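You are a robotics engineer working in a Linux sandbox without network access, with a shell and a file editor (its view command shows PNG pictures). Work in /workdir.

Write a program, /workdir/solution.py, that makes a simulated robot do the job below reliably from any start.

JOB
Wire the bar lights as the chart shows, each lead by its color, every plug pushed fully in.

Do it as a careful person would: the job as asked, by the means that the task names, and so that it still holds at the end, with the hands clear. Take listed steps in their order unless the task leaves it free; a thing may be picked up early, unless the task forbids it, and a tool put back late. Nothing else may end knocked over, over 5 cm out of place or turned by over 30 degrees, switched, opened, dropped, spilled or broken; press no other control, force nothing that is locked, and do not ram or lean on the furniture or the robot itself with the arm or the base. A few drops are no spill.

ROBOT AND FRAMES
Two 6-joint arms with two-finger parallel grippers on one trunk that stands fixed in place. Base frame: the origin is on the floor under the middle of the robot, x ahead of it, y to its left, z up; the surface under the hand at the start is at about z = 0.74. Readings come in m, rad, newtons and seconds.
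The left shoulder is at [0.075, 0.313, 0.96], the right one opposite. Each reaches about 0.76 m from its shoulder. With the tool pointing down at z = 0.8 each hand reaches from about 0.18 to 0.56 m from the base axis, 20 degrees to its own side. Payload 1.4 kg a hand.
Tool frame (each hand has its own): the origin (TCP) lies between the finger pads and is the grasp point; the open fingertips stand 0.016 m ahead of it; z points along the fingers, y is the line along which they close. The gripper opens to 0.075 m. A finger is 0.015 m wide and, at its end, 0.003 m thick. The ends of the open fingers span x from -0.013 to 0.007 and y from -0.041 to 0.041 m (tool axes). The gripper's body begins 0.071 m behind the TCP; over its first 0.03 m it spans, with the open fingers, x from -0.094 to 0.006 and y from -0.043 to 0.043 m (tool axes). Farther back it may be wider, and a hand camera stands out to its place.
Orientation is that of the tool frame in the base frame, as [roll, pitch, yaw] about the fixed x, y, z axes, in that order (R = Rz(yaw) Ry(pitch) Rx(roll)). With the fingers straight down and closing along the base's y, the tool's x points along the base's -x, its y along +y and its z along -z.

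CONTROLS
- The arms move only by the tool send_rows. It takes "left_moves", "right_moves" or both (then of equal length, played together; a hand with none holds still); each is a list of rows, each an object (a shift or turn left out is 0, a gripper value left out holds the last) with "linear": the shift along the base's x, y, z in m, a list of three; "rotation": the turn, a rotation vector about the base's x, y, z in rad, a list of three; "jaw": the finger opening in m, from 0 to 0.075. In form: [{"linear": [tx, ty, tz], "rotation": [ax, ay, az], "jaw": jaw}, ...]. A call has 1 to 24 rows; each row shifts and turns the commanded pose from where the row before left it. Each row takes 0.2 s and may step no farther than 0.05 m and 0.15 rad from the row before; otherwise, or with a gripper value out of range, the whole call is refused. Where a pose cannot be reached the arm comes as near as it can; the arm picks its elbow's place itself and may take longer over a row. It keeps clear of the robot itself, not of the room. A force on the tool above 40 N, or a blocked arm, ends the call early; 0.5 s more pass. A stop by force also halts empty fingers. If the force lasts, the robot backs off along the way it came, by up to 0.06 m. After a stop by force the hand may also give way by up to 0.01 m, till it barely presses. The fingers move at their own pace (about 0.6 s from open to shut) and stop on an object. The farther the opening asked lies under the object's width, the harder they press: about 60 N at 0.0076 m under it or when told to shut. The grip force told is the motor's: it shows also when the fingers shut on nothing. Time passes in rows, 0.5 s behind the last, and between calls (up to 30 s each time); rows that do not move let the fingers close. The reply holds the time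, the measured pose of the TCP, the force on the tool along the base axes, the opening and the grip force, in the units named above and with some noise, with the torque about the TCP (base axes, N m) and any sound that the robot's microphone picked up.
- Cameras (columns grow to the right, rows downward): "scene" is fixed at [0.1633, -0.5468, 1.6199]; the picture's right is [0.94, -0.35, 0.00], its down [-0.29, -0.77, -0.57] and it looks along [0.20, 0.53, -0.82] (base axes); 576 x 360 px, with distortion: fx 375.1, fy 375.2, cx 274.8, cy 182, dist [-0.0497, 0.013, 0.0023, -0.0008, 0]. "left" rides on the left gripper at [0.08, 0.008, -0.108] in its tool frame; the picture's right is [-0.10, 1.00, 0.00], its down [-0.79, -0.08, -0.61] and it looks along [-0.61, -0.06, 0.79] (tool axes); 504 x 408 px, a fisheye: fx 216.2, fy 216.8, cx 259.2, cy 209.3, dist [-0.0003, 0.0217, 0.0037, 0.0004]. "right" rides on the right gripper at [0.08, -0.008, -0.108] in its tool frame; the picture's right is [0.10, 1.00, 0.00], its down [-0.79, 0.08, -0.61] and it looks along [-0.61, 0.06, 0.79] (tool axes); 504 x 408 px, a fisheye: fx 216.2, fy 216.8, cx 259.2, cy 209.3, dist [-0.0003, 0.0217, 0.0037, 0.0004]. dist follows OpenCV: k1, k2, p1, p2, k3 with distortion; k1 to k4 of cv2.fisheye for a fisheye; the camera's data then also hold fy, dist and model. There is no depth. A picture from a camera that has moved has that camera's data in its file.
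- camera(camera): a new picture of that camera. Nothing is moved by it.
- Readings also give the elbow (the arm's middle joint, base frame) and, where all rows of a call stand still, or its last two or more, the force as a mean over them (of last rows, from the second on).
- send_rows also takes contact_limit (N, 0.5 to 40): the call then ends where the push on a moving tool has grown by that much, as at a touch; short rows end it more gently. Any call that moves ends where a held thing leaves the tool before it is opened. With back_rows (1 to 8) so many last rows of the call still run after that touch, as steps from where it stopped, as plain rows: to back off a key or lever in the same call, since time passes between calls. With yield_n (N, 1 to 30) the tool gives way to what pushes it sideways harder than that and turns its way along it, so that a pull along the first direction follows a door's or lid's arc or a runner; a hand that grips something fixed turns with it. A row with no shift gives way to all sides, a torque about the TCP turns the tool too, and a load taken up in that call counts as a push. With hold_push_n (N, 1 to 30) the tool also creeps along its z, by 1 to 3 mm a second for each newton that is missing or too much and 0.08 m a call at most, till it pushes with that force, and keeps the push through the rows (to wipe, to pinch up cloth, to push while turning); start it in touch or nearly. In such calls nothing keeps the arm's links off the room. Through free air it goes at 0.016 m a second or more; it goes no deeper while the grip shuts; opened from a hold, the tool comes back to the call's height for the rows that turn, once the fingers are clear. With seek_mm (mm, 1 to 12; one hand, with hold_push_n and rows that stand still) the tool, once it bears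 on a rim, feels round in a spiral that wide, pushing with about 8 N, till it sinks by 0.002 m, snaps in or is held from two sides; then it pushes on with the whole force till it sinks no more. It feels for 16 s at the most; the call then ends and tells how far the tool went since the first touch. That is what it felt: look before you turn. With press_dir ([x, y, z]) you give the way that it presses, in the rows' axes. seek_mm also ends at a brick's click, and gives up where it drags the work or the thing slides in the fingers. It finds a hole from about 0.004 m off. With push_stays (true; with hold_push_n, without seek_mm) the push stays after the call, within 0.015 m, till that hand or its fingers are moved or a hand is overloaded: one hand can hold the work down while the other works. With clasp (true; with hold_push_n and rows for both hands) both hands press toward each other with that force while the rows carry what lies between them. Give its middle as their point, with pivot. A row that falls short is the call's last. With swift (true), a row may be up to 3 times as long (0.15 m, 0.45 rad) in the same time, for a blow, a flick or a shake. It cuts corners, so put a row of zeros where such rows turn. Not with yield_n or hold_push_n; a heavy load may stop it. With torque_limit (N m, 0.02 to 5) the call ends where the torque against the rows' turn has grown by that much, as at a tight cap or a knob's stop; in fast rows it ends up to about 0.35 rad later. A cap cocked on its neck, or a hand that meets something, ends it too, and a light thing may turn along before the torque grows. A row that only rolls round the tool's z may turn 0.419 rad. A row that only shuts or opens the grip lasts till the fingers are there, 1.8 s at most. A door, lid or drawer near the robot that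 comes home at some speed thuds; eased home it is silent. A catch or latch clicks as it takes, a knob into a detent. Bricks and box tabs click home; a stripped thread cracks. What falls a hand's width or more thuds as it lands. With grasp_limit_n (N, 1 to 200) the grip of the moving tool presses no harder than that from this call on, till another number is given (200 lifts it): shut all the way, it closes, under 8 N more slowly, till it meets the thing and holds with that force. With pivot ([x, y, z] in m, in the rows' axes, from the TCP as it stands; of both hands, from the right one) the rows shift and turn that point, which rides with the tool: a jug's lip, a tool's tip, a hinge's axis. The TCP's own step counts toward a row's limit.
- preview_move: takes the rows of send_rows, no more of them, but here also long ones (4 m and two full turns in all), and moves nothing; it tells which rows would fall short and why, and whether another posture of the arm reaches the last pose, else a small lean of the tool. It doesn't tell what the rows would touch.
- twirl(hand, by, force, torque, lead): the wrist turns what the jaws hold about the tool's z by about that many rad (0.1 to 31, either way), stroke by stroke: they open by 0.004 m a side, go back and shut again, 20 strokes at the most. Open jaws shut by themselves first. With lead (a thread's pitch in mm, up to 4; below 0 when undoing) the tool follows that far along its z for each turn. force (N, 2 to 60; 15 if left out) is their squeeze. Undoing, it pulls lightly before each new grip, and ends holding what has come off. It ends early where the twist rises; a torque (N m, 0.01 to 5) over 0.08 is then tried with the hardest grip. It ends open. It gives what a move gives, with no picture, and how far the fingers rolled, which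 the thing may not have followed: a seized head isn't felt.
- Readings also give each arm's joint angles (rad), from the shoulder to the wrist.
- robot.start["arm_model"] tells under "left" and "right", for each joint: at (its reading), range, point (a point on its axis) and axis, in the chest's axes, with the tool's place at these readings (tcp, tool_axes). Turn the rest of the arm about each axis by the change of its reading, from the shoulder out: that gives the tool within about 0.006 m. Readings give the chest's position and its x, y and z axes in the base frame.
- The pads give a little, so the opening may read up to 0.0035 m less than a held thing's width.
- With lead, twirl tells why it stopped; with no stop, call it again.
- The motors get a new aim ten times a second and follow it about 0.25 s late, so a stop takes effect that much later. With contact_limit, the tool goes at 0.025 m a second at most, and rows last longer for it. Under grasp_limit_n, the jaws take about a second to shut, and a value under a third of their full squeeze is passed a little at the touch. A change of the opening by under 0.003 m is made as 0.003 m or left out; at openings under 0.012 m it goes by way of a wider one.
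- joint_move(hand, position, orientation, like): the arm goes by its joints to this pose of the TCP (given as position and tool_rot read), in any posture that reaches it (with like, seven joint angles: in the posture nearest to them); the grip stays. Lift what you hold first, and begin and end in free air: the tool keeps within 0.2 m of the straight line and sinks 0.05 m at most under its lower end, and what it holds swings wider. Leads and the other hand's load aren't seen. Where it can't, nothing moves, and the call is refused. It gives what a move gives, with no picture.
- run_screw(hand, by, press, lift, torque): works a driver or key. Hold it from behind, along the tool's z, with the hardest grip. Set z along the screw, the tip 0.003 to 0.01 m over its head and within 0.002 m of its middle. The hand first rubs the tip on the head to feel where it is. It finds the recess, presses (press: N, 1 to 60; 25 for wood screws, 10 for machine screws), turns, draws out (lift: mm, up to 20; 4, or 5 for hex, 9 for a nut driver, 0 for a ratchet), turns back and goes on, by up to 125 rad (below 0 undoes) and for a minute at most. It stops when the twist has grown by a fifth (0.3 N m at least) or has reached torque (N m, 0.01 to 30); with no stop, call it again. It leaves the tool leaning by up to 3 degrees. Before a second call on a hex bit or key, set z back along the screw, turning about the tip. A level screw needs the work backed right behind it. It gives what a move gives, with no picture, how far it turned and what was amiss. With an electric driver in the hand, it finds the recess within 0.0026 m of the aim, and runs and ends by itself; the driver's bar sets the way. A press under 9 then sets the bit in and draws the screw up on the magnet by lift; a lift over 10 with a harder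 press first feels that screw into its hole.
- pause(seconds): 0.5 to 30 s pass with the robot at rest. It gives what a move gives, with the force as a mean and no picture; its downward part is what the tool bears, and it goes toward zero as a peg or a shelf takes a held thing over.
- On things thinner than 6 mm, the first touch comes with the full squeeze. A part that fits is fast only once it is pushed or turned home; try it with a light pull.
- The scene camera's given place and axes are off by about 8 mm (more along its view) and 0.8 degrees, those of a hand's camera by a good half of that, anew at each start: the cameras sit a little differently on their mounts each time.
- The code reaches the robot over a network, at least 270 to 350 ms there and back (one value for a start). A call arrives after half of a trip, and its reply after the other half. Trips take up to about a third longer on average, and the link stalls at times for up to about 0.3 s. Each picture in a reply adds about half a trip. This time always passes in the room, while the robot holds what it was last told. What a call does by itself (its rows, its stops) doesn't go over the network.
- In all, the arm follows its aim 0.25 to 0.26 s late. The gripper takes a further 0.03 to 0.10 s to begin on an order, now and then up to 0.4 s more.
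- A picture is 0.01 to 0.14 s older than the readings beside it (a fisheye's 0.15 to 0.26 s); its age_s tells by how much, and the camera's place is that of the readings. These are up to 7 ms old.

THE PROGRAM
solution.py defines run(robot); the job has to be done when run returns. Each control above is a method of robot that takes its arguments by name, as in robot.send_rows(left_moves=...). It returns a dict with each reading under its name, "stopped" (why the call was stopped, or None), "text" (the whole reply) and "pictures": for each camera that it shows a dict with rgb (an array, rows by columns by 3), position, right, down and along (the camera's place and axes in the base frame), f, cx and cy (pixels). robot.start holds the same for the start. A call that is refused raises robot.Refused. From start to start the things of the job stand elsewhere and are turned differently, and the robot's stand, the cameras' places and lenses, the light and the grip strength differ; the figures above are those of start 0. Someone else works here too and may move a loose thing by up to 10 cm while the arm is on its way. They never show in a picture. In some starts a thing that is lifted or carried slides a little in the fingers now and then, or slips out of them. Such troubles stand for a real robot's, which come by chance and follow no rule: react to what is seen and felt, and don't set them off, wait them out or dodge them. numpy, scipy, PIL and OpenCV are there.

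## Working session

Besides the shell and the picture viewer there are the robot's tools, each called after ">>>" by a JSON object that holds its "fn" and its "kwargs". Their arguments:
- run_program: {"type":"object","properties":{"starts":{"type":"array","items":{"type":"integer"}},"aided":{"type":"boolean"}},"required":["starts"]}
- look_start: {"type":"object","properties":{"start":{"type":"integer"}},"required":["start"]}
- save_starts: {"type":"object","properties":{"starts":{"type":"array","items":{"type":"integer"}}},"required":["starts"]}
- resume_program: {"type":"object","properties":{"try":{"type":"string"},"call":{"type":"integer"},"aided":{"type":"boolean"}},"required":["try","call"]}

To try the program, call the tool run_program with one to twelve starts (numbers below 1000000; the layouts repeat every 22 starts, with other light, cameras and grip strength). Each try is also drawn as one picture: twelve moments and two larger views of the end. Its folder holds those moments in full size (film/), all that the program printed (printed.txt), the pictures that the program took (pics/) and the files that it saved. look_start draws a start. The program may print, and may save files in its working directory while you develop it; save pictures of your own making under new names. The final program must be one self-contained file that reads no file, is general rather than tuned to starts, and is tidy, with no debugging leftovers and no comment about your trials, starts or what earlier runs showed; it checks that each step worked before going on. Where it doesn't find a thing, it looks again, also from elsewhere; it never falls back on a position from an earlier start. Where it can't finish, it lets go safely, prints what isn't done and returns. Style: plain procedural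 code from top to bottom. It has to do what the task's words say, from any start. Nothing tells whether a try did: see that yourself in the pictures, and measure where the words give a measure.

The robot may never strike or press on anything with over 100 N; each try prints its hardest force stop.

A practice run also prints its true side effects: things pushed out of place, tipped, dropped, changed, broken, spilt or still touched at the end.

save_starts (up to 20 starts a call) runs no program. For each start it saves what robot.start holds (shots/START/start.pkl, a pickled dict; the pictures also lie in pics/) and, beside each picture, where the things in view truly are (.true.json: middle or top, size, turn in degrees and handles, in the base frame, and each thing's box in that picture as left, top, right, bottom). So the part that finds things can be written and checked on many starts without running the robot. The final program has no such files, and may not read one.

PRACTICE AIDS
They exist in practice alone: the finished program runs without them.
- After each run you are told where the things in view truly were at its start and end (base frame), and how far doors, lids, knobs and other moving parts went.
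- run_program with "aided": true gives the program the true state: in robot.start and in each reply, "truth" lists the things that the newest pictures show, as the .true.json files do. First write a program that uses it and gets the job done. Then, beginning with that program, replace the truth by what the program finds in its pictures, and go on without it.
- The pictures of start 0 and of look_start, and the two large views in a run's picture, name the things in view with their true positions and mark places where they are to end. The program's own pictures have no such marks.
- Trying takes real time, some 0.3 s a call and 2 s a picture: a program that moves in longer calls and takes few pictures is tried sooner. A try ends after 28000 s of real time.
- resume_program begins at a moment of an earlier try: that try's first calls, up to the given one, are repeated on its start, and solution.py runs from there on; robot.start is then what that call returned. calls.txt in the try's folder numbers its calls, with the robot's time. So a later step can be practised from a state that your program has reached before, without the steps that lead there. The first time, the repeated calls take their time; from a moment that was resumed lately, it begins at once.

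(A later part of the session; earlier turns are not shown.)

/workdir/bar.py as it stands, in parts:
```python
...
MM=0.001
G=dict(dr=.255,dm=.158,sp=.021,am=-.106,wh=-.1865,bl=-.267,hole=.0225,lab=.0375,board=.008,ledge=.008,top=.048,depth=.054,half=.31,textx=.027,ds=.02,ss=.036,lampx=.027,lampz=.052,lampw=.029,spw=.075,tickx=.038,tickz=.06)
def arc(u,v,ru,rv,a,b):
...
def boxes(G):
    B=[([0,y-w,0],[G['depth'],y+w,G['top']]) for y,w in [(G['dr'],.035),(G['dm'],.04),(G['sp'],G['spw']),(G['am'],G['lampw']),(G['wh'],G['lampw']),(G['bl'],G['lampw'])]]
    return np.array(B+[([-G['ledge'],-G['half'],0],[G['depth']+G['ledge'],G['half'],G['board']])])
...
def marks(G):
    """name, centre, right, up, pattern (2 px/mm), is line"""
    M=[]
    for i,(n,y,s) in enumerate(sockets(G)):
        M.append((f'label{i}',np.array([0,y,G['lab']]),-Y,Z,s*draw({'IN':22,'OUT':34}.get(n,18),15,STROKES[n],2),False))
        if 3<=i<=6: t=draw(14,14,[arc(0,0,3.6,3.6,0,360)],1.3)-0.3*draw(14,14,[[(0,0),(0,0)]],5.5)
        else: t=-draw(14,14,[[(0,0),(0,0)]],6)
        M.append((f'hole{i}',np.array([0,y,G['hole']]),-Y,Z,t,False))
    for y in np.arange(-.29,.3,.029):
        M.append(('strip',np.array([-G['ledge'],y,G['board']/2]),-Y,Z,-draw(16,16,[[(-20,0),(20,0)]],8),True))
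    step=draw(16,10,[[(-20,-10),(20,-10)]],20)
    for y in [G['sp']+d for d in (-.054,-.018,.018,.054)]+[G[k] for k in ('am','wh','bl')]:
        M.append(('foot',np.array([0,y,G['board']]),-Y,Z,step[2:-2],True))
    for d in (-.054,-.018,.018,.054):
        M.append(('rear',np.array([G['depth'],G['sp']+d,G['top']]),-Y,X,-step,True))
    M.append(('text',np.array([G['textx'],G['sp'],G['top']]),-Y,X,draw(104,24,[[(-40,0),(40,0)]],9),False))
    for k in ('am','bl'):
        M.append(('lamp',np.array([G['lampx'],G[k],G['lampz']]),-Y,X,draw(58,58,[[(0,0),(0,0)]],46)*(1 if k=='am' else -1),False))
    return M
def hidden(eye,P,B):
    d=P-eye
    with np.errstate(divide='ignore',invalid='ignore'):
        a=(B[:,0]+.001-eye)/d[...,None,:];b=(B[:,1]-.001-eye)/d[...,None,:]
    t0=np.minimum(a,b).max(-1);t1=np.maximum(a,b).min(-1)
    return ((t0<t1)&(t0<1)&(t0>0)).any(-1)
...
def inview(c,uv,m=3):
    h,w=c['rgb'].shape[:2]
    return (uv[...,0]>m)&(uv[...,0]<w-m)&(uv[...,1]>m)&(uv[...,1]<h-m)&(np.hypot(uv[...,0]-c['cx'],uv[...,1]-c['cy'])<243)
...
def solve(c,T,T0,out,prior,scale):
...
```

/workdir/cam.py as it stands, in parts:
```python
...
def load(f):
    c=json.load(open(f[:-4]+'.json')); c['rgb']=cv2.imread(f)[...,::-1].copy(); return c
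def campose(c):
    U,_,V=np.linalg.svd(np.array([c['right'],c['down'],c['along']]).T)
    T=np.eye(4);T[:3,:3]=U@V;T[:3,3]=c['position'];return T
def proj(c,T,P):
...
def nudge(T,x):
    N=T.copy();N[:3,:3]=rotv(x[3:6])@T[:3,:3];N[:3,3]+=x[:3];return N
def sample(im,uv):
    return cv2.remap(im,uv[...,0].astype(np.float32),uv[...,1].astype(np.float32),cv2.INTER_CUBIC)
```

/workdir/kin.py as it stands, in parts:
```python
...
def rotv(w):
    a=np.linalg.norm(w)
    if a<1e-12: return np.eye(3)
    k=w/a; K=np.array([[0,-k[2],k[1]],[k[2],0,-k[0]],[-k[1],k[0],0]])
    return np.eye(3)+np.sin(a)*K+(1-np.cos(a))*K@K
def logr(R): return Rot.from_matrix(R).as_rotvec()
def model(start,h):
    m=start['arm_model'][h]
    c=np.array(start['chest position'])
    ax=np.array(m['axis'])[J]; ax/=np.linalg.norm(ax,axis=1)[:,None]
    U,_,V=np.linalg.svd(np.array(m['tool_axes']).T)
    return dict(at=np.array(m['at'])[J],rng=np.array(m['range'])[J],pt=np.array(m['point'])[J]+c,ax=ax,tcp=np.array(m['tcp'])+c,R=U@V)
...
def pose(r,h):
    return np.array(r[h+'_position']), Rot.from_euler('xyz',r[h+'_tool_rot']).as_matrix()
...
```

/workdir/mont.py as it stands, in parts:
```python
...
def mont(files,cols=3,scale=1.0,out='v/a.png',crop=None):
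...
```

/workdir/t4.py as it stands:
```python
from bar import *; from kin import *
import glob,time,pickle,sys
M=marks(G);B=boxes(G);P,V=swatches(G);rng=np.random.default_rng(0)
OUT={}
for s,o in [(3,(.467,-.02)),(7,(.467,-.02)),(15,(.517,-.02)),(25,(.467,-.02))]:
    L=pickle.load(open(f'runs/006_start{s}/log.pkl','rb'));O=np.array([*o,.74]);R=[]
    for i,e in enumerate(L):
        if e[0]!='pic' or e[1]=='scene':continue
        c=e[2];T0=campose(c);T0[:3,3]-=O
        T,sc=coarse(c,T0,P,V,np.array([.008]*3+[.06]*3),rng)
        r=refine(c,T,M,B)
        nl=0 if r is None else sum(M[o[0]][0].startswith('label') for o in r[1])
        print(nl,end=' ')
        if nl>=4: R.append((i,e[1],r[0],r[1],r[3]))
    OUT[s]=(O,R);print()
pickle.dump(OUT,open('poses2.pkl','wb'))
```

View /workdir/v/a.png

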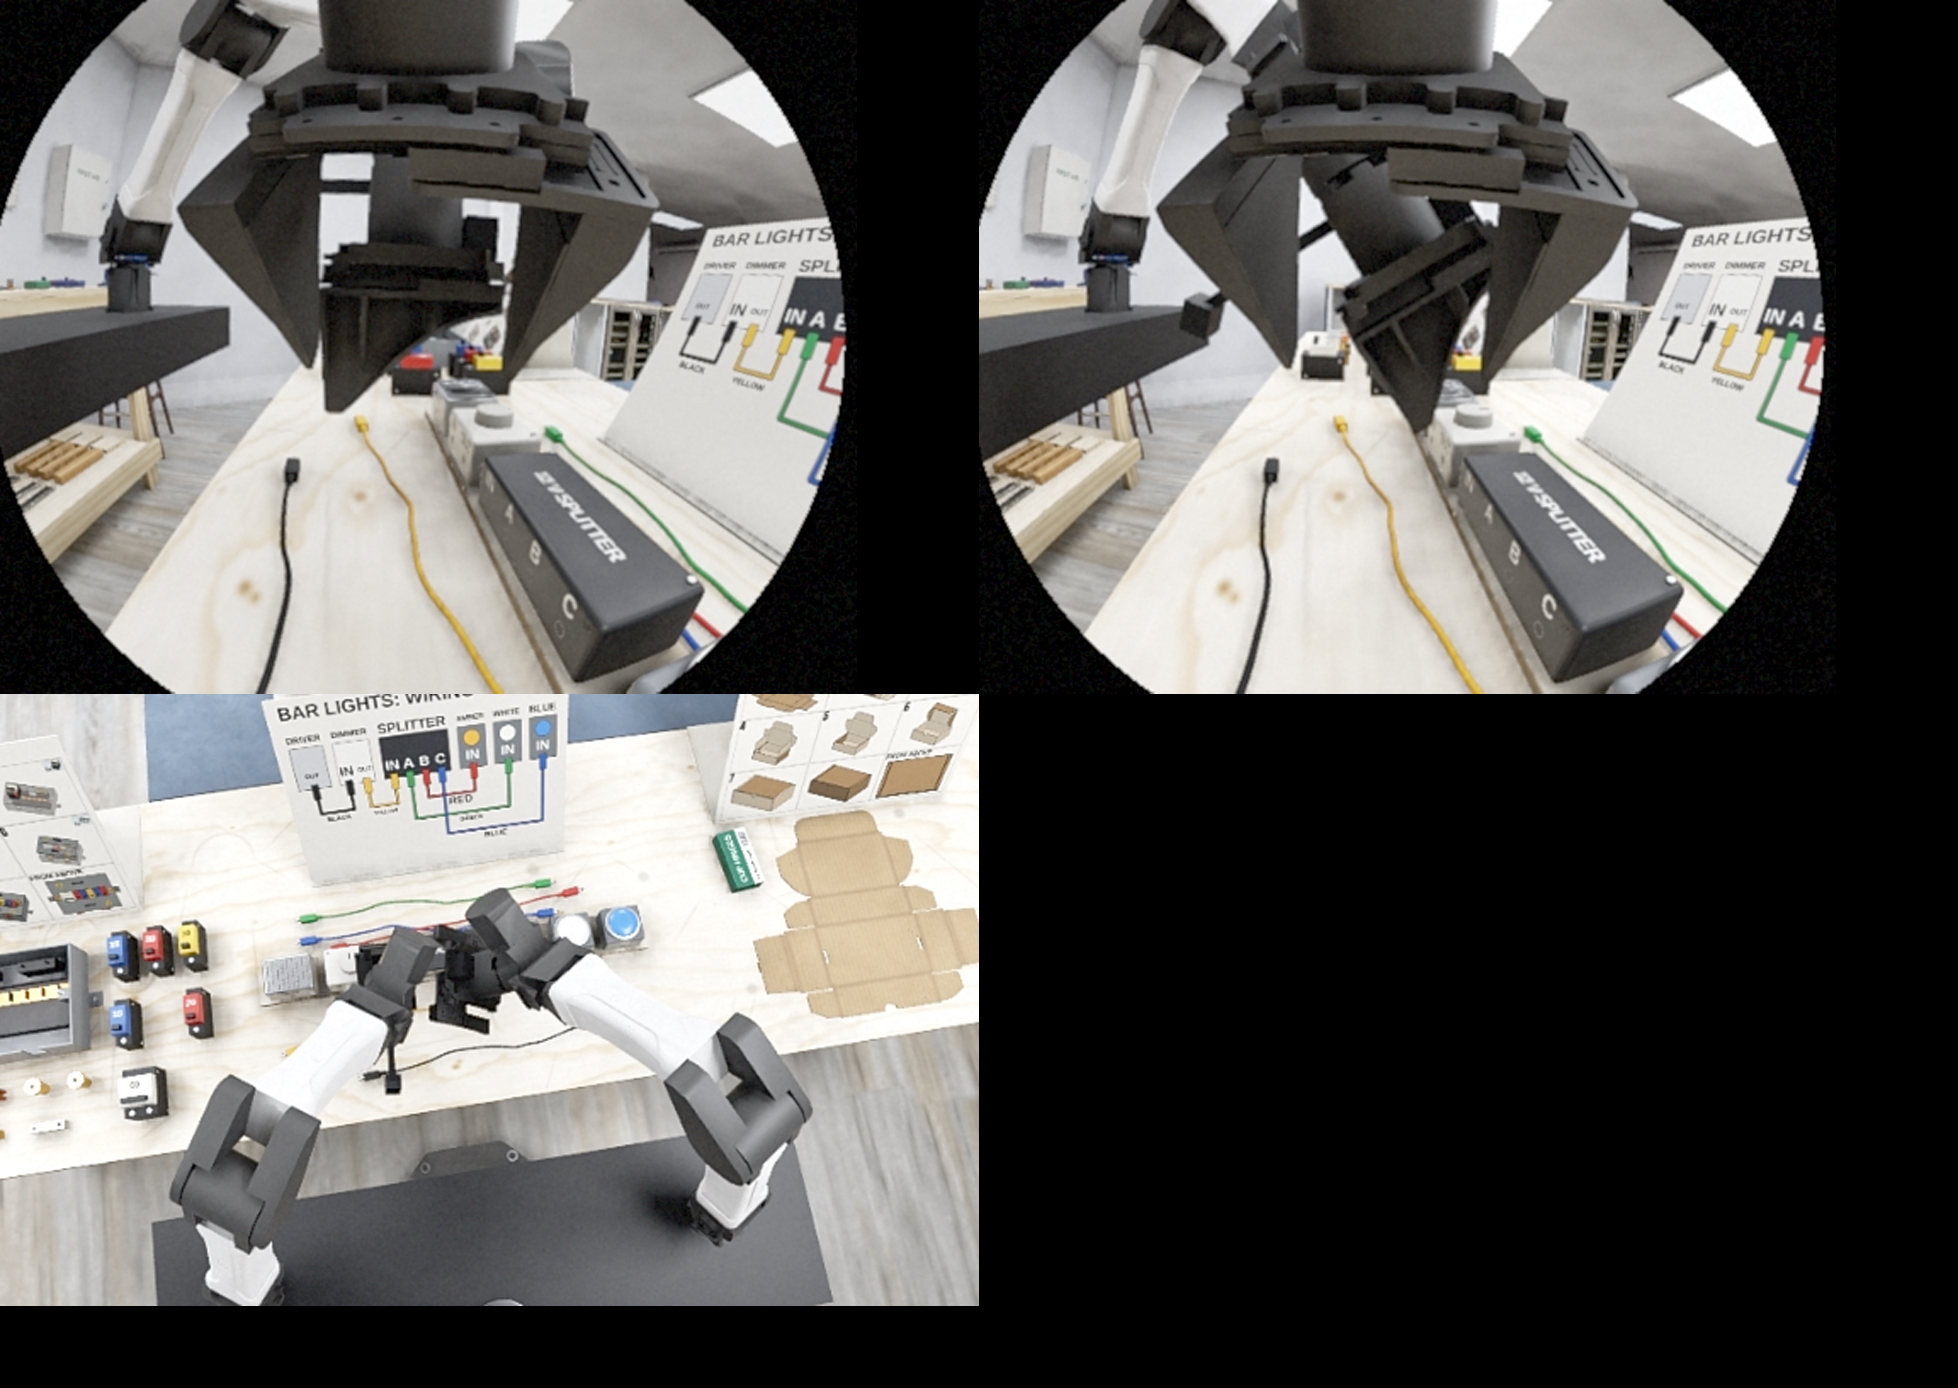

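```bash
cd /workdir; cat > plug.py <<'EOF'
from bar import *
from scipy.optimize import least_squares
BODY=np.array([[x,y*a,z*b] for x in(-.0125,.0125) for y in(-1,1) for z in(-1,1) for a,b in((.006,.005),(.005,.006))])
ring=np.array([[0,np.cos(t),np.sin(t)] for t in np.linspace(0,2*np.pi,12,endpoint=False)])
BOOT=np.r_[ring*.004-[.0125,0,0],ring*.003-[.023,0,0]]
def tint(c,colour):
    f=np.float32(c['rgb'])
    g=f.mean(2);white=np.median(f[:170,120:400][g[:170,120:400]>=np.percentile(g[:170,120:400],60)],0)
    r,g,b=(f/white).transpose(2,0,1)
    if colour=='black': return np.clip((.7-np.maximum(np.maximum(r,g),b))/.45,0,1)
    if colour=='yellow': a=(np.minimum(r,g*1.25)-b)/(r+.15)/.62
    if colour=='red': a=(r-np.maximum(g*1.3,b))/(r+.15)/.6
    if colour=='green': a=(g-np.maximum(r,b))/(g+.15)/.4
    if colour=='blue': a=(b-np.maximum(r,g))/(b+.15)/.5
    return np.clip(a,0,1)
def outline(uv,px):
    h=uv[cv2.convexHull(np.float32(uv),returnPoints=False)[:,0]]
    e=np.roll(h,-1,0)-h;n=np.stack([e[:,1],-e[:,0]],1);n/=np.linalg.norm(n,axis=1)[:,None]+1e-12
    return (px@n.T-(h*n).sum(1)).max(1)
def shape(c,T,F,px):
    return np.minimum(*[outline(proj(c,T,p@F[:3,:3].T+F[:3,3]),px) for p in(BODY,BOOT)])
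def flat(x):
    F=np.eye(4);F[:3,:3]=rotv(np.array([0,0,x[2]]));F[:3,3]=[x[0],x[1],.006];return F
def fit_flat(c,T,a,x):
    for band in (6,3):
        u=np.int32(proj(c,T,flat(x)[:3,3]));px=np.mgrid[-50:51,-50:51].reshape(2,-1).T+u
        px=px[inview(c,px)];px=px[np.abs(shape(c,T,flat(x),px))<band]
        if len(px)<50:return None
        v=a[px[:,1],px[:,0]]
        s=least_squares(lambda x:1/(1+np.exp(np.clip(shape(c,T,flat(x),px)/(band/6),-30,30)))-v,x,x_scale=[.001,.001,.05],loss='soft_l1',f_scale=.3,max_nfev=12)
        x=s.x
    return x,np.sqrt(np.mean(s.fun**2))
EOF
cat > t5.py <<'EOF'
from plug import *
import pickle,glob
np.set_printoptions(precision=1,suppress=True,linewidth=200)
OUT=pickle.load(open('poses2.pkl','rb'));B=boxes(G)
A={}
for s,(O,R) in OUT.items():
    L=pickle.load(open(f'runs/006_start{s}/log.pkl','rb'))
    th={(t['name'],tuple(t['centre'])):t for e in L if e[0]=='pic' for t in e[4]}
    for i,h,T,good,H in R:
        c=L[i][2];A[s,i]=[]
        for (n,p),t in th.items():
            if 'plug' not in n or 'black' in n or p[2]>.7465: continue
            cs=np.array([t for (m,_),t in th.items() if m==n[:-4]+'lead'][0]['corners']);k=cs[np.argmin(np.linalg.norm(cs-p,axis=1))]
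            d=p-k;x=np.r_[(p-O)[:2],np.arctan2(d[1],d[0])];F=flat(x)
            uv=proj(c,T,F[:3,3])
            if not inview(c,uv,25) or np.hypot(*(uv-[259,209]))>215 or hidden(T[:3,3],BODY@F[:3,:3].T+F[:3,3],B).any() or np.linalg.norm(F[:3,3]-T[:3,3])>.3 or (abs(uv[0]-259)<75 and uv[1]>175) or uv[1]>290: continue
            r=fit_flat(c,T,tint(c,n[:-5]),x)
            if r and r[1]<.16: A[s,i].append((np.array(p)-O,d/np.linalg.norm(d),proj(c,T,flat(r[0])[:3,3]),(r[0]-x)*[1e3,1e3,57.3]))
    e=np.array([a[3] for k,v in A.items() if k[0]==s for a in v]);print(s,len(e),e.mean(0),e.std(0))
pickle.dump(A,open('anch.pkl','wb'))
EOF
python3 t5.py
cat > t6.py <<'EOF'
from plug import *
import pickle
from scipy.sparse import lil_matrix
np.set_printoptions(precision=2,suppress=True,linewidth=200)
OUT=pickle.load(open('poses2.pkl','rb'));A=pickle.load(open('anch.pkl','rb'))
keys=['dr','dm','sp','am','wh','bl','hole','lab','board','ledge','top','depth','textx','ds','ss','lampx','lampz']
C0=np.array([m[1] for m in marks(G)]);D=np.array([(np.array([m[1] for m in marks({**G,k:G[k]+1e-4})])-C0)/1e-4 for k in keys])
M=marks(G)
import json
c=json.load(open('shots/0/pics/000_left.json'))
V=[(s,i,T,good) for s,(O,R) in OUT.items() for i,h,T,good,H in R]
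n=len(keys)+2
def res1(g,T,v):
    s,i,_,good=v
    C=C0+np.tensordot(g[:-2],D,1)
    r=np.einsum('nij,nj->ni',np.array([o[3] for o in good]),proj(c,T,C[[o[0] for o in good]])-np.array([o[2] for o in good])).ravel()
    a=[(proj(c,T,p+[-g[-2],0,0]+d*g[-1])-uv)*.3 for p,d,uv,_ in A[s,i]]
    return np.concatenate([r]+a)
g=np.zeros(n);Ts=[v[2] for v in V]
for it in range(8):
    S=np.eye(n)*(.2/.01)**2;b=S@g;keep=[];allr=[]
    for T,v in zip(Ts,V):
        r=res1(g,T,v);allr.append(r);w=1/np.sqrt(1+(r/.4)**2)
        Jg=np.stack([(res1(g+e*1e-5,T,v)-r)/1e-5 for e in np.eye(n)],1)*w[:,None];Jt=np.stack([(res1(g,nudge(T,e*1e-5),v)-r)/1e-5 for e in np.eye(6)],1)*w[:,None];r=r*w
        Hi=np.linalg.inv(Jt.T@Jt);K=Jg.T@Jt
        S+=Jg.T@Jg-K@Hi@K.T;b+=Jg.T@r-K@Hi@Jt.T@r;keep.append((Hi,K,Jt.T@r))
    dg=-np.linalg.solve(S,b);g+=dg
    Ts=[nudge(T,-Hi@(jr+K.T@dg)) for T,(Hi,K,jr) in zip(Ts,keep)]
    r=np.concatenate(allr);print('rms',np.sqrt(np.mean(r[r!=0]**2)))
sd=np.sqrt(np.diag(np.linalg.inv(S)))*.2
for k,a,e in zip(keys+['x0','axial'],g,sd):print(k,'%.2f +- %.2f'%((G.get(k,0)+a)*1e3,e*1e3),end='; ')
pickle.dump(([(v[0],v[1],T) for v,T in zip(V,Ts)],g),open('poses3.pkl','wb'))
EOF
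python3 t6.py
```

```text
3 3 [-0.9 -0.9  0.4] [0.2 0.2 0.1]
7 0 nan nan
15 0 nan nan
25 0 nan nan
rms 0.26116506827869995
rms 0.13120818741793888
rms 0.11957247572601251
rms 0.12120799351830108
rms 0.12208318898248721
rms 0.12247090606156057
rms 0.12264443754780846
rms 0.12272282614824122
dr 257.23 +- 6.67; dm 159.05 +- 5.15; sp 21.94 +- 3.71; am -105.33 +- 3.81; wh -184.98 +- 4.60; bl -264.31 +- 5.72; hole 24.90 +- 0.52; lab 39.99 +- 0.80; board 12.07 +- 0.32; ledge 4.86 +- 0.13; top 50.30 +- 1.00; depth 54.50 +- 1.07; textx 28.65 +- 0.57; ds 20.24 +- 0.39; ss 36.23 +- 0.70; lampx 28.45 +- 0.57; lampz 54.49 +- 1.09; x0 -1.59 +- 1.03; axial -0.30 +- 4.23; /workdir/t5.py:19: RuntimeWarning: Mean of empty slice.
  e=np.array([a[3] for k,v in A.items() if k[0]==s for a in v]);print(s,len(e),e.mean(0),e.std(0))
numpy/_core/_methods.py:144: RuntimeWarning: invalid value encountered in scalar divide
  ret = ret.dtype.type(ret / rcount)
numpy/_core/_methods.py:222: RuntimeWarning: Degrees of freedom <= 0 for slice
  ret = _var(a, axis=axis, dtype=dtype, out=out, ddof=ddof,
numpy/_core/_methods.py:180: RuntimeWarning: invalid value encountered in divide
  arrmean = um.true_divide(arrmean, div, out=arrmean,
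numpy/_core/_methods.py:214: RuntimeWarning: invalid value encountered in scalar divide
  ret = ret.dtype.type(ret / rcount)
```

```bash
cd /workdir; sed -i 's/hole=.0225,lab=.0375,board=.008,ledge=.008,top=.048,depth=.054/hole=.025,lab=.040,board=.012,ledge=.005,top=.0505,depth=.0545/; s/textx=.027/textx=.0285/; s/lampx=.027,lampz=.052/lampx=.0285,lampz=.0545/' bar.py
sed -i "s/-draw(16,16,\[\[(-20,0),(20,0)\]\],8)/-draw(16,22,[[(-20,0),(20,0)]],12)/" bar.py
python3 t4.py; sed -i 's/if r and r\[1\]<.16:/if r and len(sys.argv)>1 and (print(n[0],round(r[1],2),end=" ") if i<9 else 0) or r and r[1]<.25:/; s/import pickle,glob/import pickle,glob,sys/' t5.py; python3 t5.py 1; python3 t6.py
python3 - <<'EOF'
from plug import *; from mont import mont
import pickle
ims=[]
for s in (3,7,15,25):
    L=pickle.load(open(f'runs/006_start{s}/log.pkl','rb'));c=[e for e in L if e[0]=='pic'][[1,19,1,19][len(ims)//3]][2]
    ims.append(c['rgb'][60:260,:,::-1]);ims.append(np.uint8(255*np.stack([tint(c,k) for k in('blue','green','red')],-1))[60:260]);ims.append(np.uint8(255*np.stack([tint(c,k) for k in('black','yellow','yellow')],-1))[60:260])
mont(ims,3,1.25)
EOF
```

```text
4 7 5 9 7 5 6 8 4 7 10 10 3 8 10 7 6 9 2 7 5 5 6 9 8 10 5 3 9 6 8 6 6 6 7 7 4 4 10 
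2 6 7 7 3 9 8 5 6 3 4 10 7 4 7 9 8 9 3 8 8 6 5 3 9 6 4 4 8 9 2 7 3 4 7 4 4 4 9 
1 7 9 6 6 7 0 6 8 6 4 7 7 7 10 7 7 6 3 8 7 8 8 10 7 10 9 2 10 8 10 9 6 3 7 9 6 6 10 
2 7 4 4 3 7 9 8 2 8 8 5 9 5 5 7 6 7 2 7 2 6 3 3 5 3 7 6 3 2 5 6 8 8 6 7 4 4 9 
3 14 [ 1.2 -0.5  0.9] [0.9 0.8 0.5]
y 0.15 7 20 [1.7 0.1 0.2] [0.8 0.8 1.3]
15 12 [ 1.9  0.1 -0.9] [1.2 0.9 1.4]
25 6 [ 1.7 -0.6  1.1] [0.3 0.2 0.5]
rms 0.18556430437934476
rms 0.13862571499683604
rms 0.13754106531648264
rms 0.13777846918698497
rms 0.13790051834607447
rms 0.13794762133230046
rms 0.1379653600684962
rms 0.13797212086127672
dr 256.62 +- 0.79; dm 158.27 +- 0.38; sp 20.76 +- 0.28; am -107.04 +- 0.76; wh -187.11 +- 1.07; bl -266.87 +- 1.38; hole 24.84 +- 0.22; lab 40.00 +- 0.24; board 12.47 +- 0.22; ledge 4.33 +- 0.09; top 50.02 +- 0.28; depth 55.00 +- 0.25; textx 29.32 +- 0.15; ds 20.27 +- 0.09; ss 36.36 +- 0.15; lampx 28.53 +- 0.19; lampz 54.89 +- 0.30; x0 -1.78 +- 0.30; axial 1.27 +- 0.86; 
```

View /workdir/v/a.png

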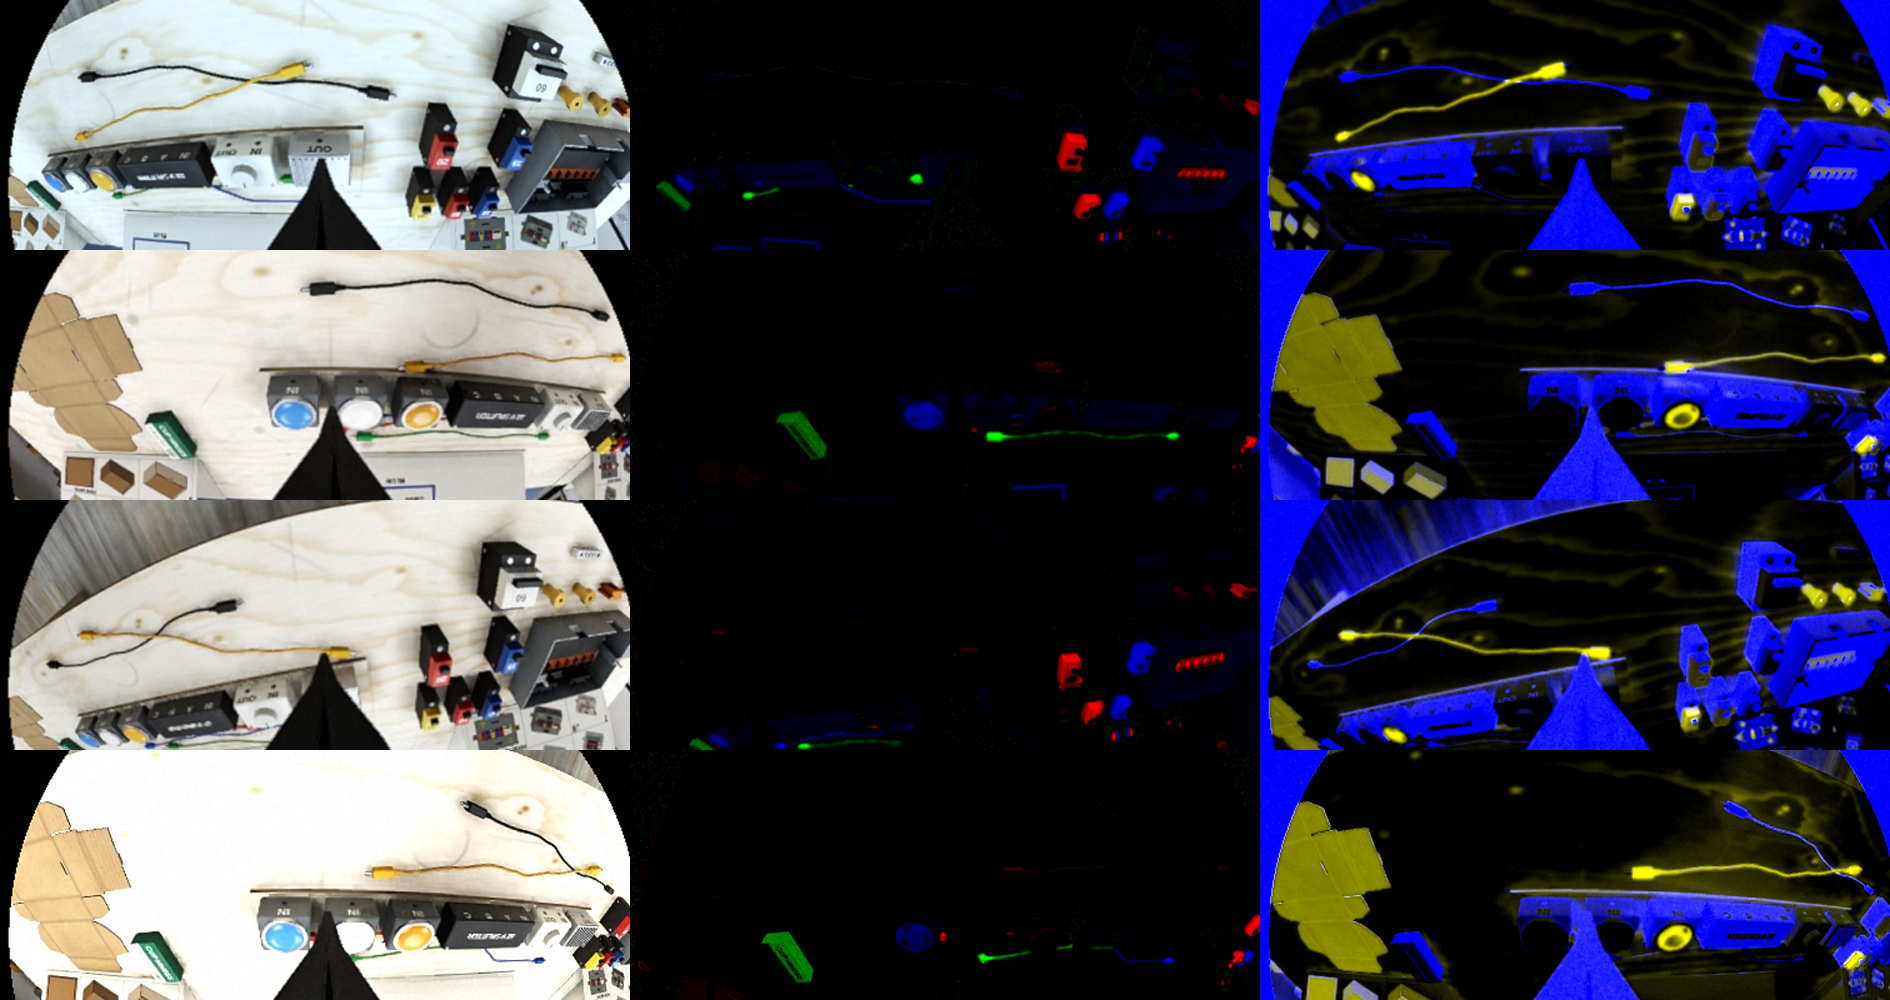

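```bash
cd /workdir; sed -i 's/d\*g\[-1\]/d*.0005/' t6.py; python3 t6.py | tail -1; echo
cat > t7.py <<'EOF'
from cam import *; from kin import *
import pickle
from scipy.optimize import least_squares
np.set_printoptions(precision=1,suppress=True,linewidth=200)
OUT=pickle.load(open('poses2.pkl','rb'));PS,g=pickle.load(open('poses3.pkl','rb'))
def T4(p,R):T=np.eye(4);T[:3,:3]=R;T[:3,3]=p;return T
def chain(m,q):
    R=np.eye(3);t=np.zeros(3);A=[];P=[]
    for i in range(6):
        A.append(R@m['ax'][i]);P.append(R@m['pt'][i]+t)
        Q=rotv(m['ax'][i]*(q[i]-m['at'][i]));t=R@(m['pt'][i]-Q@m['pt'][i])+t;R=R@Q
    return np.array(A),np.array(P),T4(R@m['tcp']+t,R@m['R'])
def grav(m,q):
    A,P,T=chain(m,q);com=[P[0],(P[1]+P[2])/2,(P[2]+P[3])/2,(P[3]+P[4])/2,P[5],(T@[-.04,0,-.09,1])[:3]];ms=[0,1.4,1.,.45,.35,.7]
    return np.array([sum(A[i]@np.cross(com[k]-P[i],[0,0,-9.8*ms[k]]) for k in range(i,6)) for i in range(6)])
DATA={}
for s,(O,R) in OUT.items():
    L=pickle.load(open(f'runs/006_start{s}/log.pkl','rb'));S=L[0][1];Hs={i:H for i,h,T,good,H in R}
    for h in('left','right'):
        m=model(S,h);mount=np.linalg.inv(T4(*pose(S,h)))@campose(S['pictures'][h]);D=[]
        for s2,i,T in PS:
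            if s2!=s or L[i][1]!=h:continue
            q=L[i][3][h];T=T.copy();T[:3,3]+=O+[g[-2],0,0]
            mv=[e for e in L[:i] if e[0]=='move'][-1]
            D.append((q,T,np.linalg.cholesky(Hs[i]).T,grav(m,q),np.clip((mv[2][h]-q)/np.array([3,15,13,12,10,7])*1e3,-1,1)))
        DATA[s,h]=(m,mount,D[:-2] if h=='right' else D)
pickle.dump(DATA,open('caldata.pkl','wb'))
def err(x,m,mount,D,use):
    x=x.reshape(-1,6)*np.array(use)[:,None];E=[]
    for q,T,W,tau,sg in D:
        F=chain(m,q+x[0]+x[2]*tau+x[3]*sg+x[5]*(q-[0,.7,1.4,.7,1.57,0]))[2]@nudge(mount,x[1]*[.3,.3,.3,1,1,1])
        F=nudge(F,np.r_[x[4,:3]*.3+np.cross(x[4,3:],F[:3,3]-[.45,0,.75]),x[4,3:]])
        E.append(np.r_[T[:3,3]-F[:3,3],logr(T[:3,:3]@F[:3,:3].T)])
    return np.array(E)
if __name__=='__main__':
  for use in ([1,1,0,0,0,0],[1,1,1,0,0,0],[1,1,1,1,0,0],[1,1,1,1,1,0],[1,1,1,1,1,1]):
    print(use)
    for k,(m,mount,D) in DATA.items():
        W=np.array([d[2] for d in D])
        s=least_squares(lambda x:np.r_[np.einsum('nij,nj->ni',W,err(x,m,mount,D,use)).ravel(),x/.05],np.zeros(36),loss='soft_l1',f_scale=2)
        E=err(s.x,m,mount,D,use);print(k,len(D),'chi %.1f'%np.sqrt(np.mean(s.fun[:-36]**2)),E.std(0)*[1e3,1e3,1e3,57.3,57.3,57.3],*([x*1e3 for x,u in zip(s.x.reshape(6,6),use) if u] if use==[1,1,1,1,0,0] else []))
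EOF
python3 t7.py
```

```text
dr 255.96 +- 0.25; dm 157.97 +- 0.19; sp 20.97 +- 0.15; am -106.38 +- 0.14; wh -186.18 +- 0.18; bl -265.67 +- 0.25; hole 24.78 +- 0.21; lab 39.89 +- 0.21; board 12.46 +- 0.22; ledge 4.30 +- 0.08; top 49.88 +- 0.23; depth 54.81 +- 0.11; textx 29.21 +- 0.09; ds 20.20 +- 0.02; ss 36.23 +- 0.03; lampx 28.43 +- 0.15; lampz 54.73 +- 0.25; x0 -1.99 +- 0.17; axial 0.00 +- 10.00; 
[1, 1, 0, 0, 0, 0]
(3, 'left') 18 chi 11.5 [2.9 1.3 2.8 0.3 0.6 0.2]
(3, 'right') 16 chi 12.5 [2.9 2.8 4.9 0.4 0.7 0.3]
(7, 'left') 16 chi 10.6 [2.2 1.5 2.2 0.4 0.5 0.3]
(7, 'right') 14 chi 10.3 [1.7 1.6 2.3 0.3 0.7 0.2]
(15, 'left') 17 chi 13.8 [2.9 1.9 3.  0.3 0.6 0.2]
(15, 'right') 15 chi 20.2 [4.7 2.2 3.9 0.4 0.8 0.2]
(25, 'left') 16 chi 7.4 [1.5 0.7 2.7 0.1 0.4 0.1]
(25, 'right') 11 chi 10.0 [1.2 2.1 4.3 0.3 0.7 0.2]
[1, 1, 1, 0, 0, 0]
(3, 'left') 18 chi 9.7 [1.9 1.7 3.2 0.1 0.7 0.2]
(3, 'right') 16 chi 11.6 [2.8 2.8 4.9 0.4 0.8 0.4]
(7, 'left') 16 chi 9.4 [1.9 1.4 2.1 0.4 0.4 0.2]
(7, 'right') 14 chi 5.3 [1.4 1.6 2.3 0.2 0.5 0.2]
(15, 'left') 17 chi 11.5 [4.4 3.  3.2 0.4 0.7 0.4]
(15, 'right') 15 chi 12.1 [3.7 3.  2.7 0.4 0.8 0.3]
(25, 'left') 16 chi 6.3 [1.3 0.9 2.7 0.1 0.5 0.1]
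(25, 'right') 11 chi 9.8 [1.6 1.5 4.  0.3 0.8 0.2]
[1, 1, 1, 1, 0, 0]
(3, 'left') 18 chi 5.4 [2.  1.7 3.1 0.1 0.7 0.1] [-12.2 -29.5   1.8 -18.9 -28.   24.1] [  7.6  -9.5 -17.4  -9.5  -7.2 -19.7] [ -0.    2.6   2.7   6.9   4.7 247. ] [-2.7 -1.7  1.7  0.6 -3.2 -0.6]
(3, 'right') 16 chi 9.5 [2.7 2.4 5.1 0.4 0.8 0.3] [-34.8  57.5 -26.3  56.9 -40.4  12.2] [  5.9  -2.3 -48.4 -11.6 -10.2  13. ] [  0.   -0.3  -3.8   4.4 -21.3 352.9] [-4.1 -1.1 -2.1 -2.1 -2.   0.6]
(7, 'left') 16 chi 6.2 [2.1 1.  2.2 0.2 0.4 0.2] [  7.9  31.2 -21.4   2.2  22.9 -21.8] [-10.3  10.   -4.8  -3.   -0.9  17.2] [  0.   -1.2   1.8   3.  -47.3  22.6] [-3.6 -1.  -0.6  1.2 -4.8  1.2]
(7, 'right') 14 chi 4.9 [1.5 1.8 2.2 0.3 0.5 0.1] [  3.7 -86.   50.7 -70.3   9.7  49.2] [ 2.   4.6  5.3 -1.   2.5 46.6] [ 0.   4.7  1.   7.7 22.  17.8] [-0.2 -1.6  1.3  2.5 -0.3  2.4]
(15, 'left') 17 chi 7.0 [3.9 2.7 3.4 0.5 0.7 0.4] [  1.9  62.7 -48.1  12.7  18.6 -54.3] [ -1.   14.6 -56.7   1.8   3.6  45.9] [ -0.   -1.8   4.   -9.1 -82.5 427.4] [-5.2 -0.9 -4.7 -9.  -7.2 -2.3]
(15, 'right') 15 chi 12.1 [3.8 2.9 2.7 0.4 0.8 0.3] [  14.5 -131.9  105.3  -60.4    7.9   33. ] [ 18.6  -6.9  19.3   6.9 -16.9  35.8] [  0.    6.8  -8.3  24.2  90.1 -48.1] [ 1.9  1.5  2.9  0.1 -2.6  1. ]
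(25, 'left') 16 chi 5.0 [1.4 1.1 2.6 0.1 0.5 0.1] [-12.9 -23.1  35.2 -20.8 -26.5  22.3] [-16.5  -1.  -10.1   0.9 -12.5 -22.3] [ 0.   1.6 -2.9  8.  19.3 23.3] [-1.3 -0.7 -1.6 -0.8 -2.6 -0.5]
(25, 'right') 11 chi 7.7 [1.6 1.5 4.4 0.3 0.7 0.1] [-30.8  23.2 -46.7  35.9 -32.5  15. ] [  0.   -6.4  15.3 -18.4  -5.6  17.7] [-0.   1.8  3.7  2.9 -0.2 79.2] [-2.5 -1.7  2.5  1.6  0.1 -0.8]
[1, 1, 1, 1, 1, 0]
(3, 'left') 18 chi 2.9 [2.3 0.5 2.7 0.1 0.8 0.1]
(3, 'right') 16 chi 3.5 [3.  1.  2.  0.3 0.7 0.3]
(7, 'left') 16 chi 3.9 [1.3 0.7 1.6 0.2 0.4 0.1]
(7, 'right') 14 chi 2.5 [1.5 0.8 2.3 0.1 0.7 0.2]
(15, 'left') 17 chi 4.2 [2.7 0.8 2.6 0.2 0.7 0.2]
(15, 'right') 15 chi 3.5 [1.5 0.6 2.2 0.1 0.6 0.1]
(25, 'left') 16 chi 3.7 [1.1 0.4 1.7 0.1 0.5 0.1]
(25, 'right') 11 chi 3.9 [1.6 1.2 2.  0.2 0.6 0.1]
[1, 1, 1, 1, 1, 1]
(3, 'left') 18 chi 2.7 [2.1 0.5 2.6 0.1 0.7 0.1]
(3, 'right') 16 chi 3.1 [3.1 1.  2.5 0.2 0.8 0.2]
(7, 'left') 16 chi 3.4 [1.3 0.8 1.4 0.2 0.4 0.2]
(7, 'right') 14 chi 2.2 [1.5 0.9 2.2 0.1 0.7 0.1]
(15, 'left') 17 chi 4.2 [2.3 0.9 2.3 0.1 0.7 0.1]
(15, 'right') 15 chi 3.3 [1.7 0.7 2.7 0.1 0.7 0.1]
(25, 'left') 16 chi 3.5 [1.1 0.6 1.7 0.1 0.5 0.1]
(25, 'right') 11 chi 3.7 [1.7 1.3 1.8 0.2 0.5 0.2]
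```

```bash
cd /workdir; cat > t8.py <<'EOF'
from cam import *; from kin import *
import pickle,sys
from scipy.optimize import least_squares
np.set_printoptions(precision=1,suppress=True,linewidth=220)
DATA=pickle.load(open('caldata.pkl','rb'))
def K(w):
    Z=np.zeros(len(w));return np.stack([Z,-w[:,2],w[:,1],w[:,2],Z,-w[:,0],-w[:,1],w[:,0],Z],1).reshape(-1,3,3)
def fkn(m,Q,dp,da):
    n=len(Q);R=np.tile(np.eye(3),(n,1,1));t=np.zeros((n,3))
    for i in range(6):
        a=m['ax'][i]+da[i];a=a/np.linalg.norm(a);p=m['pt'][i]+dp[i]
        M=Rot.from_rotvec(a*(Q[:,i]-m['at'][i])[:,None]).as_matrix();t=np.einsum('nij,nj->ni',R,p-M@p)+t;R=R@M
    return R@m['tcp']+t,R@m['R']
SZ=dict(off=6,mount=6,sag=6,back=6,bt=3,br=3,gain=6,pts=18,axes=18,gsign=6,ecc=12)
SD=dict(off=.06,mount=.01,sag=.01,back=.005,bt=.02,br=.02,gain=.02,pts=.005,axes=.01,gsign=.01,ecc=.01)
def err(x,m,mount,D,use):
    p={k:np.zeros(n) for k,n in SZ.items()};i=0
    for k in use:p[k]=x[i:i+SZ[k]]*SD[k];i+=SZ[k]
    Q,T,W,tau,sg=D
    a,R=fkn(m,Q+p['off']+p['sag']*tau+p['back']*sg+p['gain']*(Q-[0,.7,1.4,.7,1.57,0])+p['gsign']*np.tanh(tau/.1)+p['ecc'][:6]*np.sin(2*Q)+p['ecc'][6:]*np.cos(2*Q),p['pts'].reshape(6,3),p['axes'].reshape(6,3))
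    M=nudge(mount,p['mount']);a=a+R@M[:3,3];R=R@M[:3,:3]
    a=a+p['bt']+np.cross(p['br'],a-[.45,0,.75]);R=rotv(p['br'])@R
    return np.c_[T[:,:3,3]-a,Rot.from_matrix(T[:,:3,:3]@R.transpose(0,2,1)).as_rotvec()],p
b=['off','mount','bt']
for use in (b,b+['br'],b+['back'],b+['sag'],b+['gsign'],b+['pts'],b+['back','sag'],b+['back','gsign'],b+['back','pts'],b+['back','axes'],b+['back','gain'],b+['back','ecc'],b+['back','sag','br','gsign']):
    o=[];ps=[]
    for k,(m,mount,D) in DATA.items():
        D=[np.array(d) for d in zip(*D)]
        s=least_squares(lambda x:np.r_[np.einsum('nij,nj->ni',D[2],err(x,m,mount,D,use)[0]).ravel()/2,x],np.zeros(sum(SZ[k] for k in use)))
        n=len(D[0])*6;o.append(2*np.sqrt(np.mean(s.fun[:n]**2)));ps.append(err(s.x,m,mount,D,use)[1])
    print(use[3:],np.array(o))
    if use[3:] in(['back','sag','br','gsign'],):
        for k in use: print(k);print(np.array([p[k] for p in ps])*1e3)
EOF
python3 t8.py
```

```text
[] [7.7 5.5 6.  5.2 6.6 4.6 5.7 6.2]
['br'] [7.2 5.3 5.7 4.7 6.  4.2 5.3 5.3]
['back'] [4.4 4.  5.3 4.  5.2 4.  4.2 4.6]
['sag'] [6.9 5.  5.7 4.2 6.  4.4 5.4 6.1]
['gsign'] [7.1 5.1 5.4 5.  6.2 4.6 5.6 5.8]
['pts'] [7.3 4.9 5.1 4.2 5.9 4.2 5.1 5.5]
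['back', 'sag'] [3.7 3.6 4.7 2.6 4.4 3.8 3.9 4.1]
['back', 'gsign'] [3.6 3.7 4.7 3.9 4.4 4.  4.1 4.5]
['back', 'pts'] [3.7 3.7 3.6 2.5 4.4 3.5 3.6 3.9]
['back', 'axes'] [3.2 2.9 3.6 3.  4.1 3.1 3.5 3.3]
['back', 'gain'] [3.9 3.5 4.3 2.4 4.4 3.5 3.7 4.1]
['back', 'ecc'] [3.3 3.  2.9 2.  4.1 3.3 3.2 2.5]
['back', 'sag', 'br', 'gsign'] [2.3 3.2 3.3 2.2 3.8 3.1 3.2 2.5]
off
[[ 42.9  24.2 -16.5 -31.4 -31.5  42.6]
 [-21.   -3.7  -1.7  38.  -51.6  46.5]
 [158.5 -15.4  19.   13.4  31.6 -30.3]
 [ -4.2  -5.9  -9.4 -43.7  10.7  87.1]
 [  1.7  35.1  -6.   -1.6  17.2 -92.4]
 [  1.5 -18.3  11.9 -55.2  -1.8  60. ]
 [ -3.7   1.2  15.1 -37.2 -31.4  43.1]
 [-14.9 -20.7  11.6  63.8 -48.5  53.5]]
mount
[[  3.5  -0.8  -0.8  -7.9  -7.2  -1.1]
 [  3.3  -1.3  -6.1   0.1  -9.8   1.4]
 [ -3.2   4.7   3.2   9.   -3.2   0.2]
 [ -1.3  -3.4   3.   -1.7   6.9   2.8]
 [  1.    1.   -5.5   1.6   0.9   2.5]
 [  3.6  -4.5  -6.1   4.1  -7.1   2.2]
 [ -3.7   2.5  -4.2   0.9 -10.2  -1.5]
 [ -1.4  -3.1   1.4  -9.1  -6.9   1.9]]
bt
[[ 12.6  26.   10.8]
 [ 12.1  -4.2   0.9]
 [ 50.1  53.6   1.7]
 [-16.2  -1.7   2.2]
 [  6.5  -4.8   9.4]
 [-14.2  -6.1  -7.7]
 [ -0.1   6.9  -3. ]
 [ 15.2  -5.9 -12.7]]
back
[[-3.1 -1.7 -0.2  0.1 -2.  -0.6]
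 [-2.  -1.3  0.1 -0.2 -1.5 -0.1]
 [-1.6 -1.  -1.  -0.9 -2.6 -1.1]
 [-2.9 -0.1  2.6  3.9 -1.3 -1.4]
 [-2.8 -1.3 -2.  -4.  -3.6 -1.9]
 [-1.   0.7  1.7 -1.6 -1.3 -1.1]
 [-1.8  0.5 -0.4 -0.  -1.4 -0.2]
 [-0.3 -2.   1.4  0.8  0.4 -1.5]]
sag
[[ -0.   -0.1   2.4   3.9   5.6   0.7]
 [ -0.    1.    1.7   3.4   2.9  -1.8]
 [ -0.    1.6  -2.8   9.9 -18.3  -0. ]
 [ -0.    1.2   0.2  14.7   0.8  -1. ]
 [  0.   -0.3   0.2   5.9 -15.1   2.1]
 [ -0.    1.6  -4.6   0.3  12.2   0. ]
 [  0.    0.3  -4.1   5.1 -10.4   1.2]
 [ -0.    1.4  -1.8  -7.6  32.8   1.1]]
br
[[  2.5 -29.8  57.2]
 [ -6.2 -15.1   9.9]
 [ -0.3 -25.7 147. ]
 [ -0.5 -19.3   1.3]
 [  2.5 -32.   -1.4]
 [ -6.3 -29.    7.9]
 [  5.7 -23.4  10.8]
 [-10.6 -17.9   5.2]]
gsign
[[  0.    0.7  -0.5   9.3   2.8   6.7]
 [  0.   -0.1  -0.    9.5   3.6 -18.4]
 [  0.   -0.4   0.5   9.2   4.8  -0.3]
 [ -0.   -0.2  -0.3 -20.4   0.5 -10. ]
 [  0.    1.   -0.2  13.3   0.8  21.1]
 [  0.   -0.5   0.3   8.   -2.    0.4]
 [ -0.    0.    0.4  24.7   0.9  11.6]
 [  0.   -0.6   0.3   1.   -7.   11.4]]
```

```bash
cd /workdir; cat > t9.py <<'EOF'
from plug import *; from kin import *; from mont import mont
import pickle
np.set_printoptions(precision=4,suppress=True,linewidth=220)
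PS,g=pickle.load(open('poses3.pkl','rb'))
def T4(p,R):T=np.eye(4);T[:3,:3]=R;T[:3,3]=p;return T
ims=[]
for s in (7,15):
    L=pickle.load(open(f'runs/006_start{s}/log.pkl','rb'));S=L[0][1]
    mount={h:np.linalg.inv(T4(*pose(S,h)))@campose(S['pictures'][h]) for h in('left','right')}
    (_,i,Tr),(_,j,Tl)=[p for p in PS if p[0]==s][-2:]
    F=Tl@np.linalg.inv(mount['left']);c=L[i][2]
    Xg,Zg=np.meshgrid(.03-np.arange(840)/6000,-.1+np.arange(780)/6000)
    im=sample(c['rgb'][...,::-1],proj(c,Tr,np.stack([Xg,Xg*0-.008,Zg],-1)@F[:3,:3].T+F[:3,3]));im=np.uint8(255*(im/255.)**.45)
    for k in range(0,840,60):cv2.line(im,(k,0),(k,780),(0,0,255 if k==180 else 120),1);cv2.line(im,(0,k),(840,k),(0,0,255 if k==600 else 120),1)
    ims.append(im)
print(mount)
mont(ims,2)
ims=[]
for s in (7,15):
  L=pickle.load(open(f'runs/006_start{s}/log.pkl','rb'));P=[e for e in L if e[0]=='pic']
  for k,w in((18,.075),(21,0)):
    c=P[k][2];h=P[k][1]
    Yg,Zg=np.meshgrid(-.06+np.arange(720)/6000,.03-np.arange(660)/6000)
    im=sample(c['rgb'][...,::-1],proj(c,mount[h],np.stack([Yg*0+.005,Yg,Zg],-1)));im=np.uint8(255*(im/255.)**.45)
    for k in range(0,840,60):cv2.line(im,(k,0),(k,780),(0,0,255 if k==360 else 120),1);cv2.line(im,(0,k),(840,k),(0,0,255 if k==180 else 120),1)
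    ims.append(im)
mont(ims,2,1,'v/b.png')
EOF
python3 t9.py
```

```text
{'left': array([[-0.099 , -0.7864, -0.6098,  0.0805],
       [ 0.9951, -0.0791, -0.0595,  0.0073],
       [-0.0015, -0.6126,  0.7904, -0.1072],
       [ 0.    ,  0.    ,  0.    ,  1.    ]]), 'right': array([[ 0.0975, -0.7867, -0.6095,  0.0799],
       [ 0.9952,  0.0765,  0.0605, -0.0083],
       [-0.001 , -0.6125,  0.7904, -0.1078],
       [ 0.    ,  0.    ,  0.    ,  1.    ]])}
```

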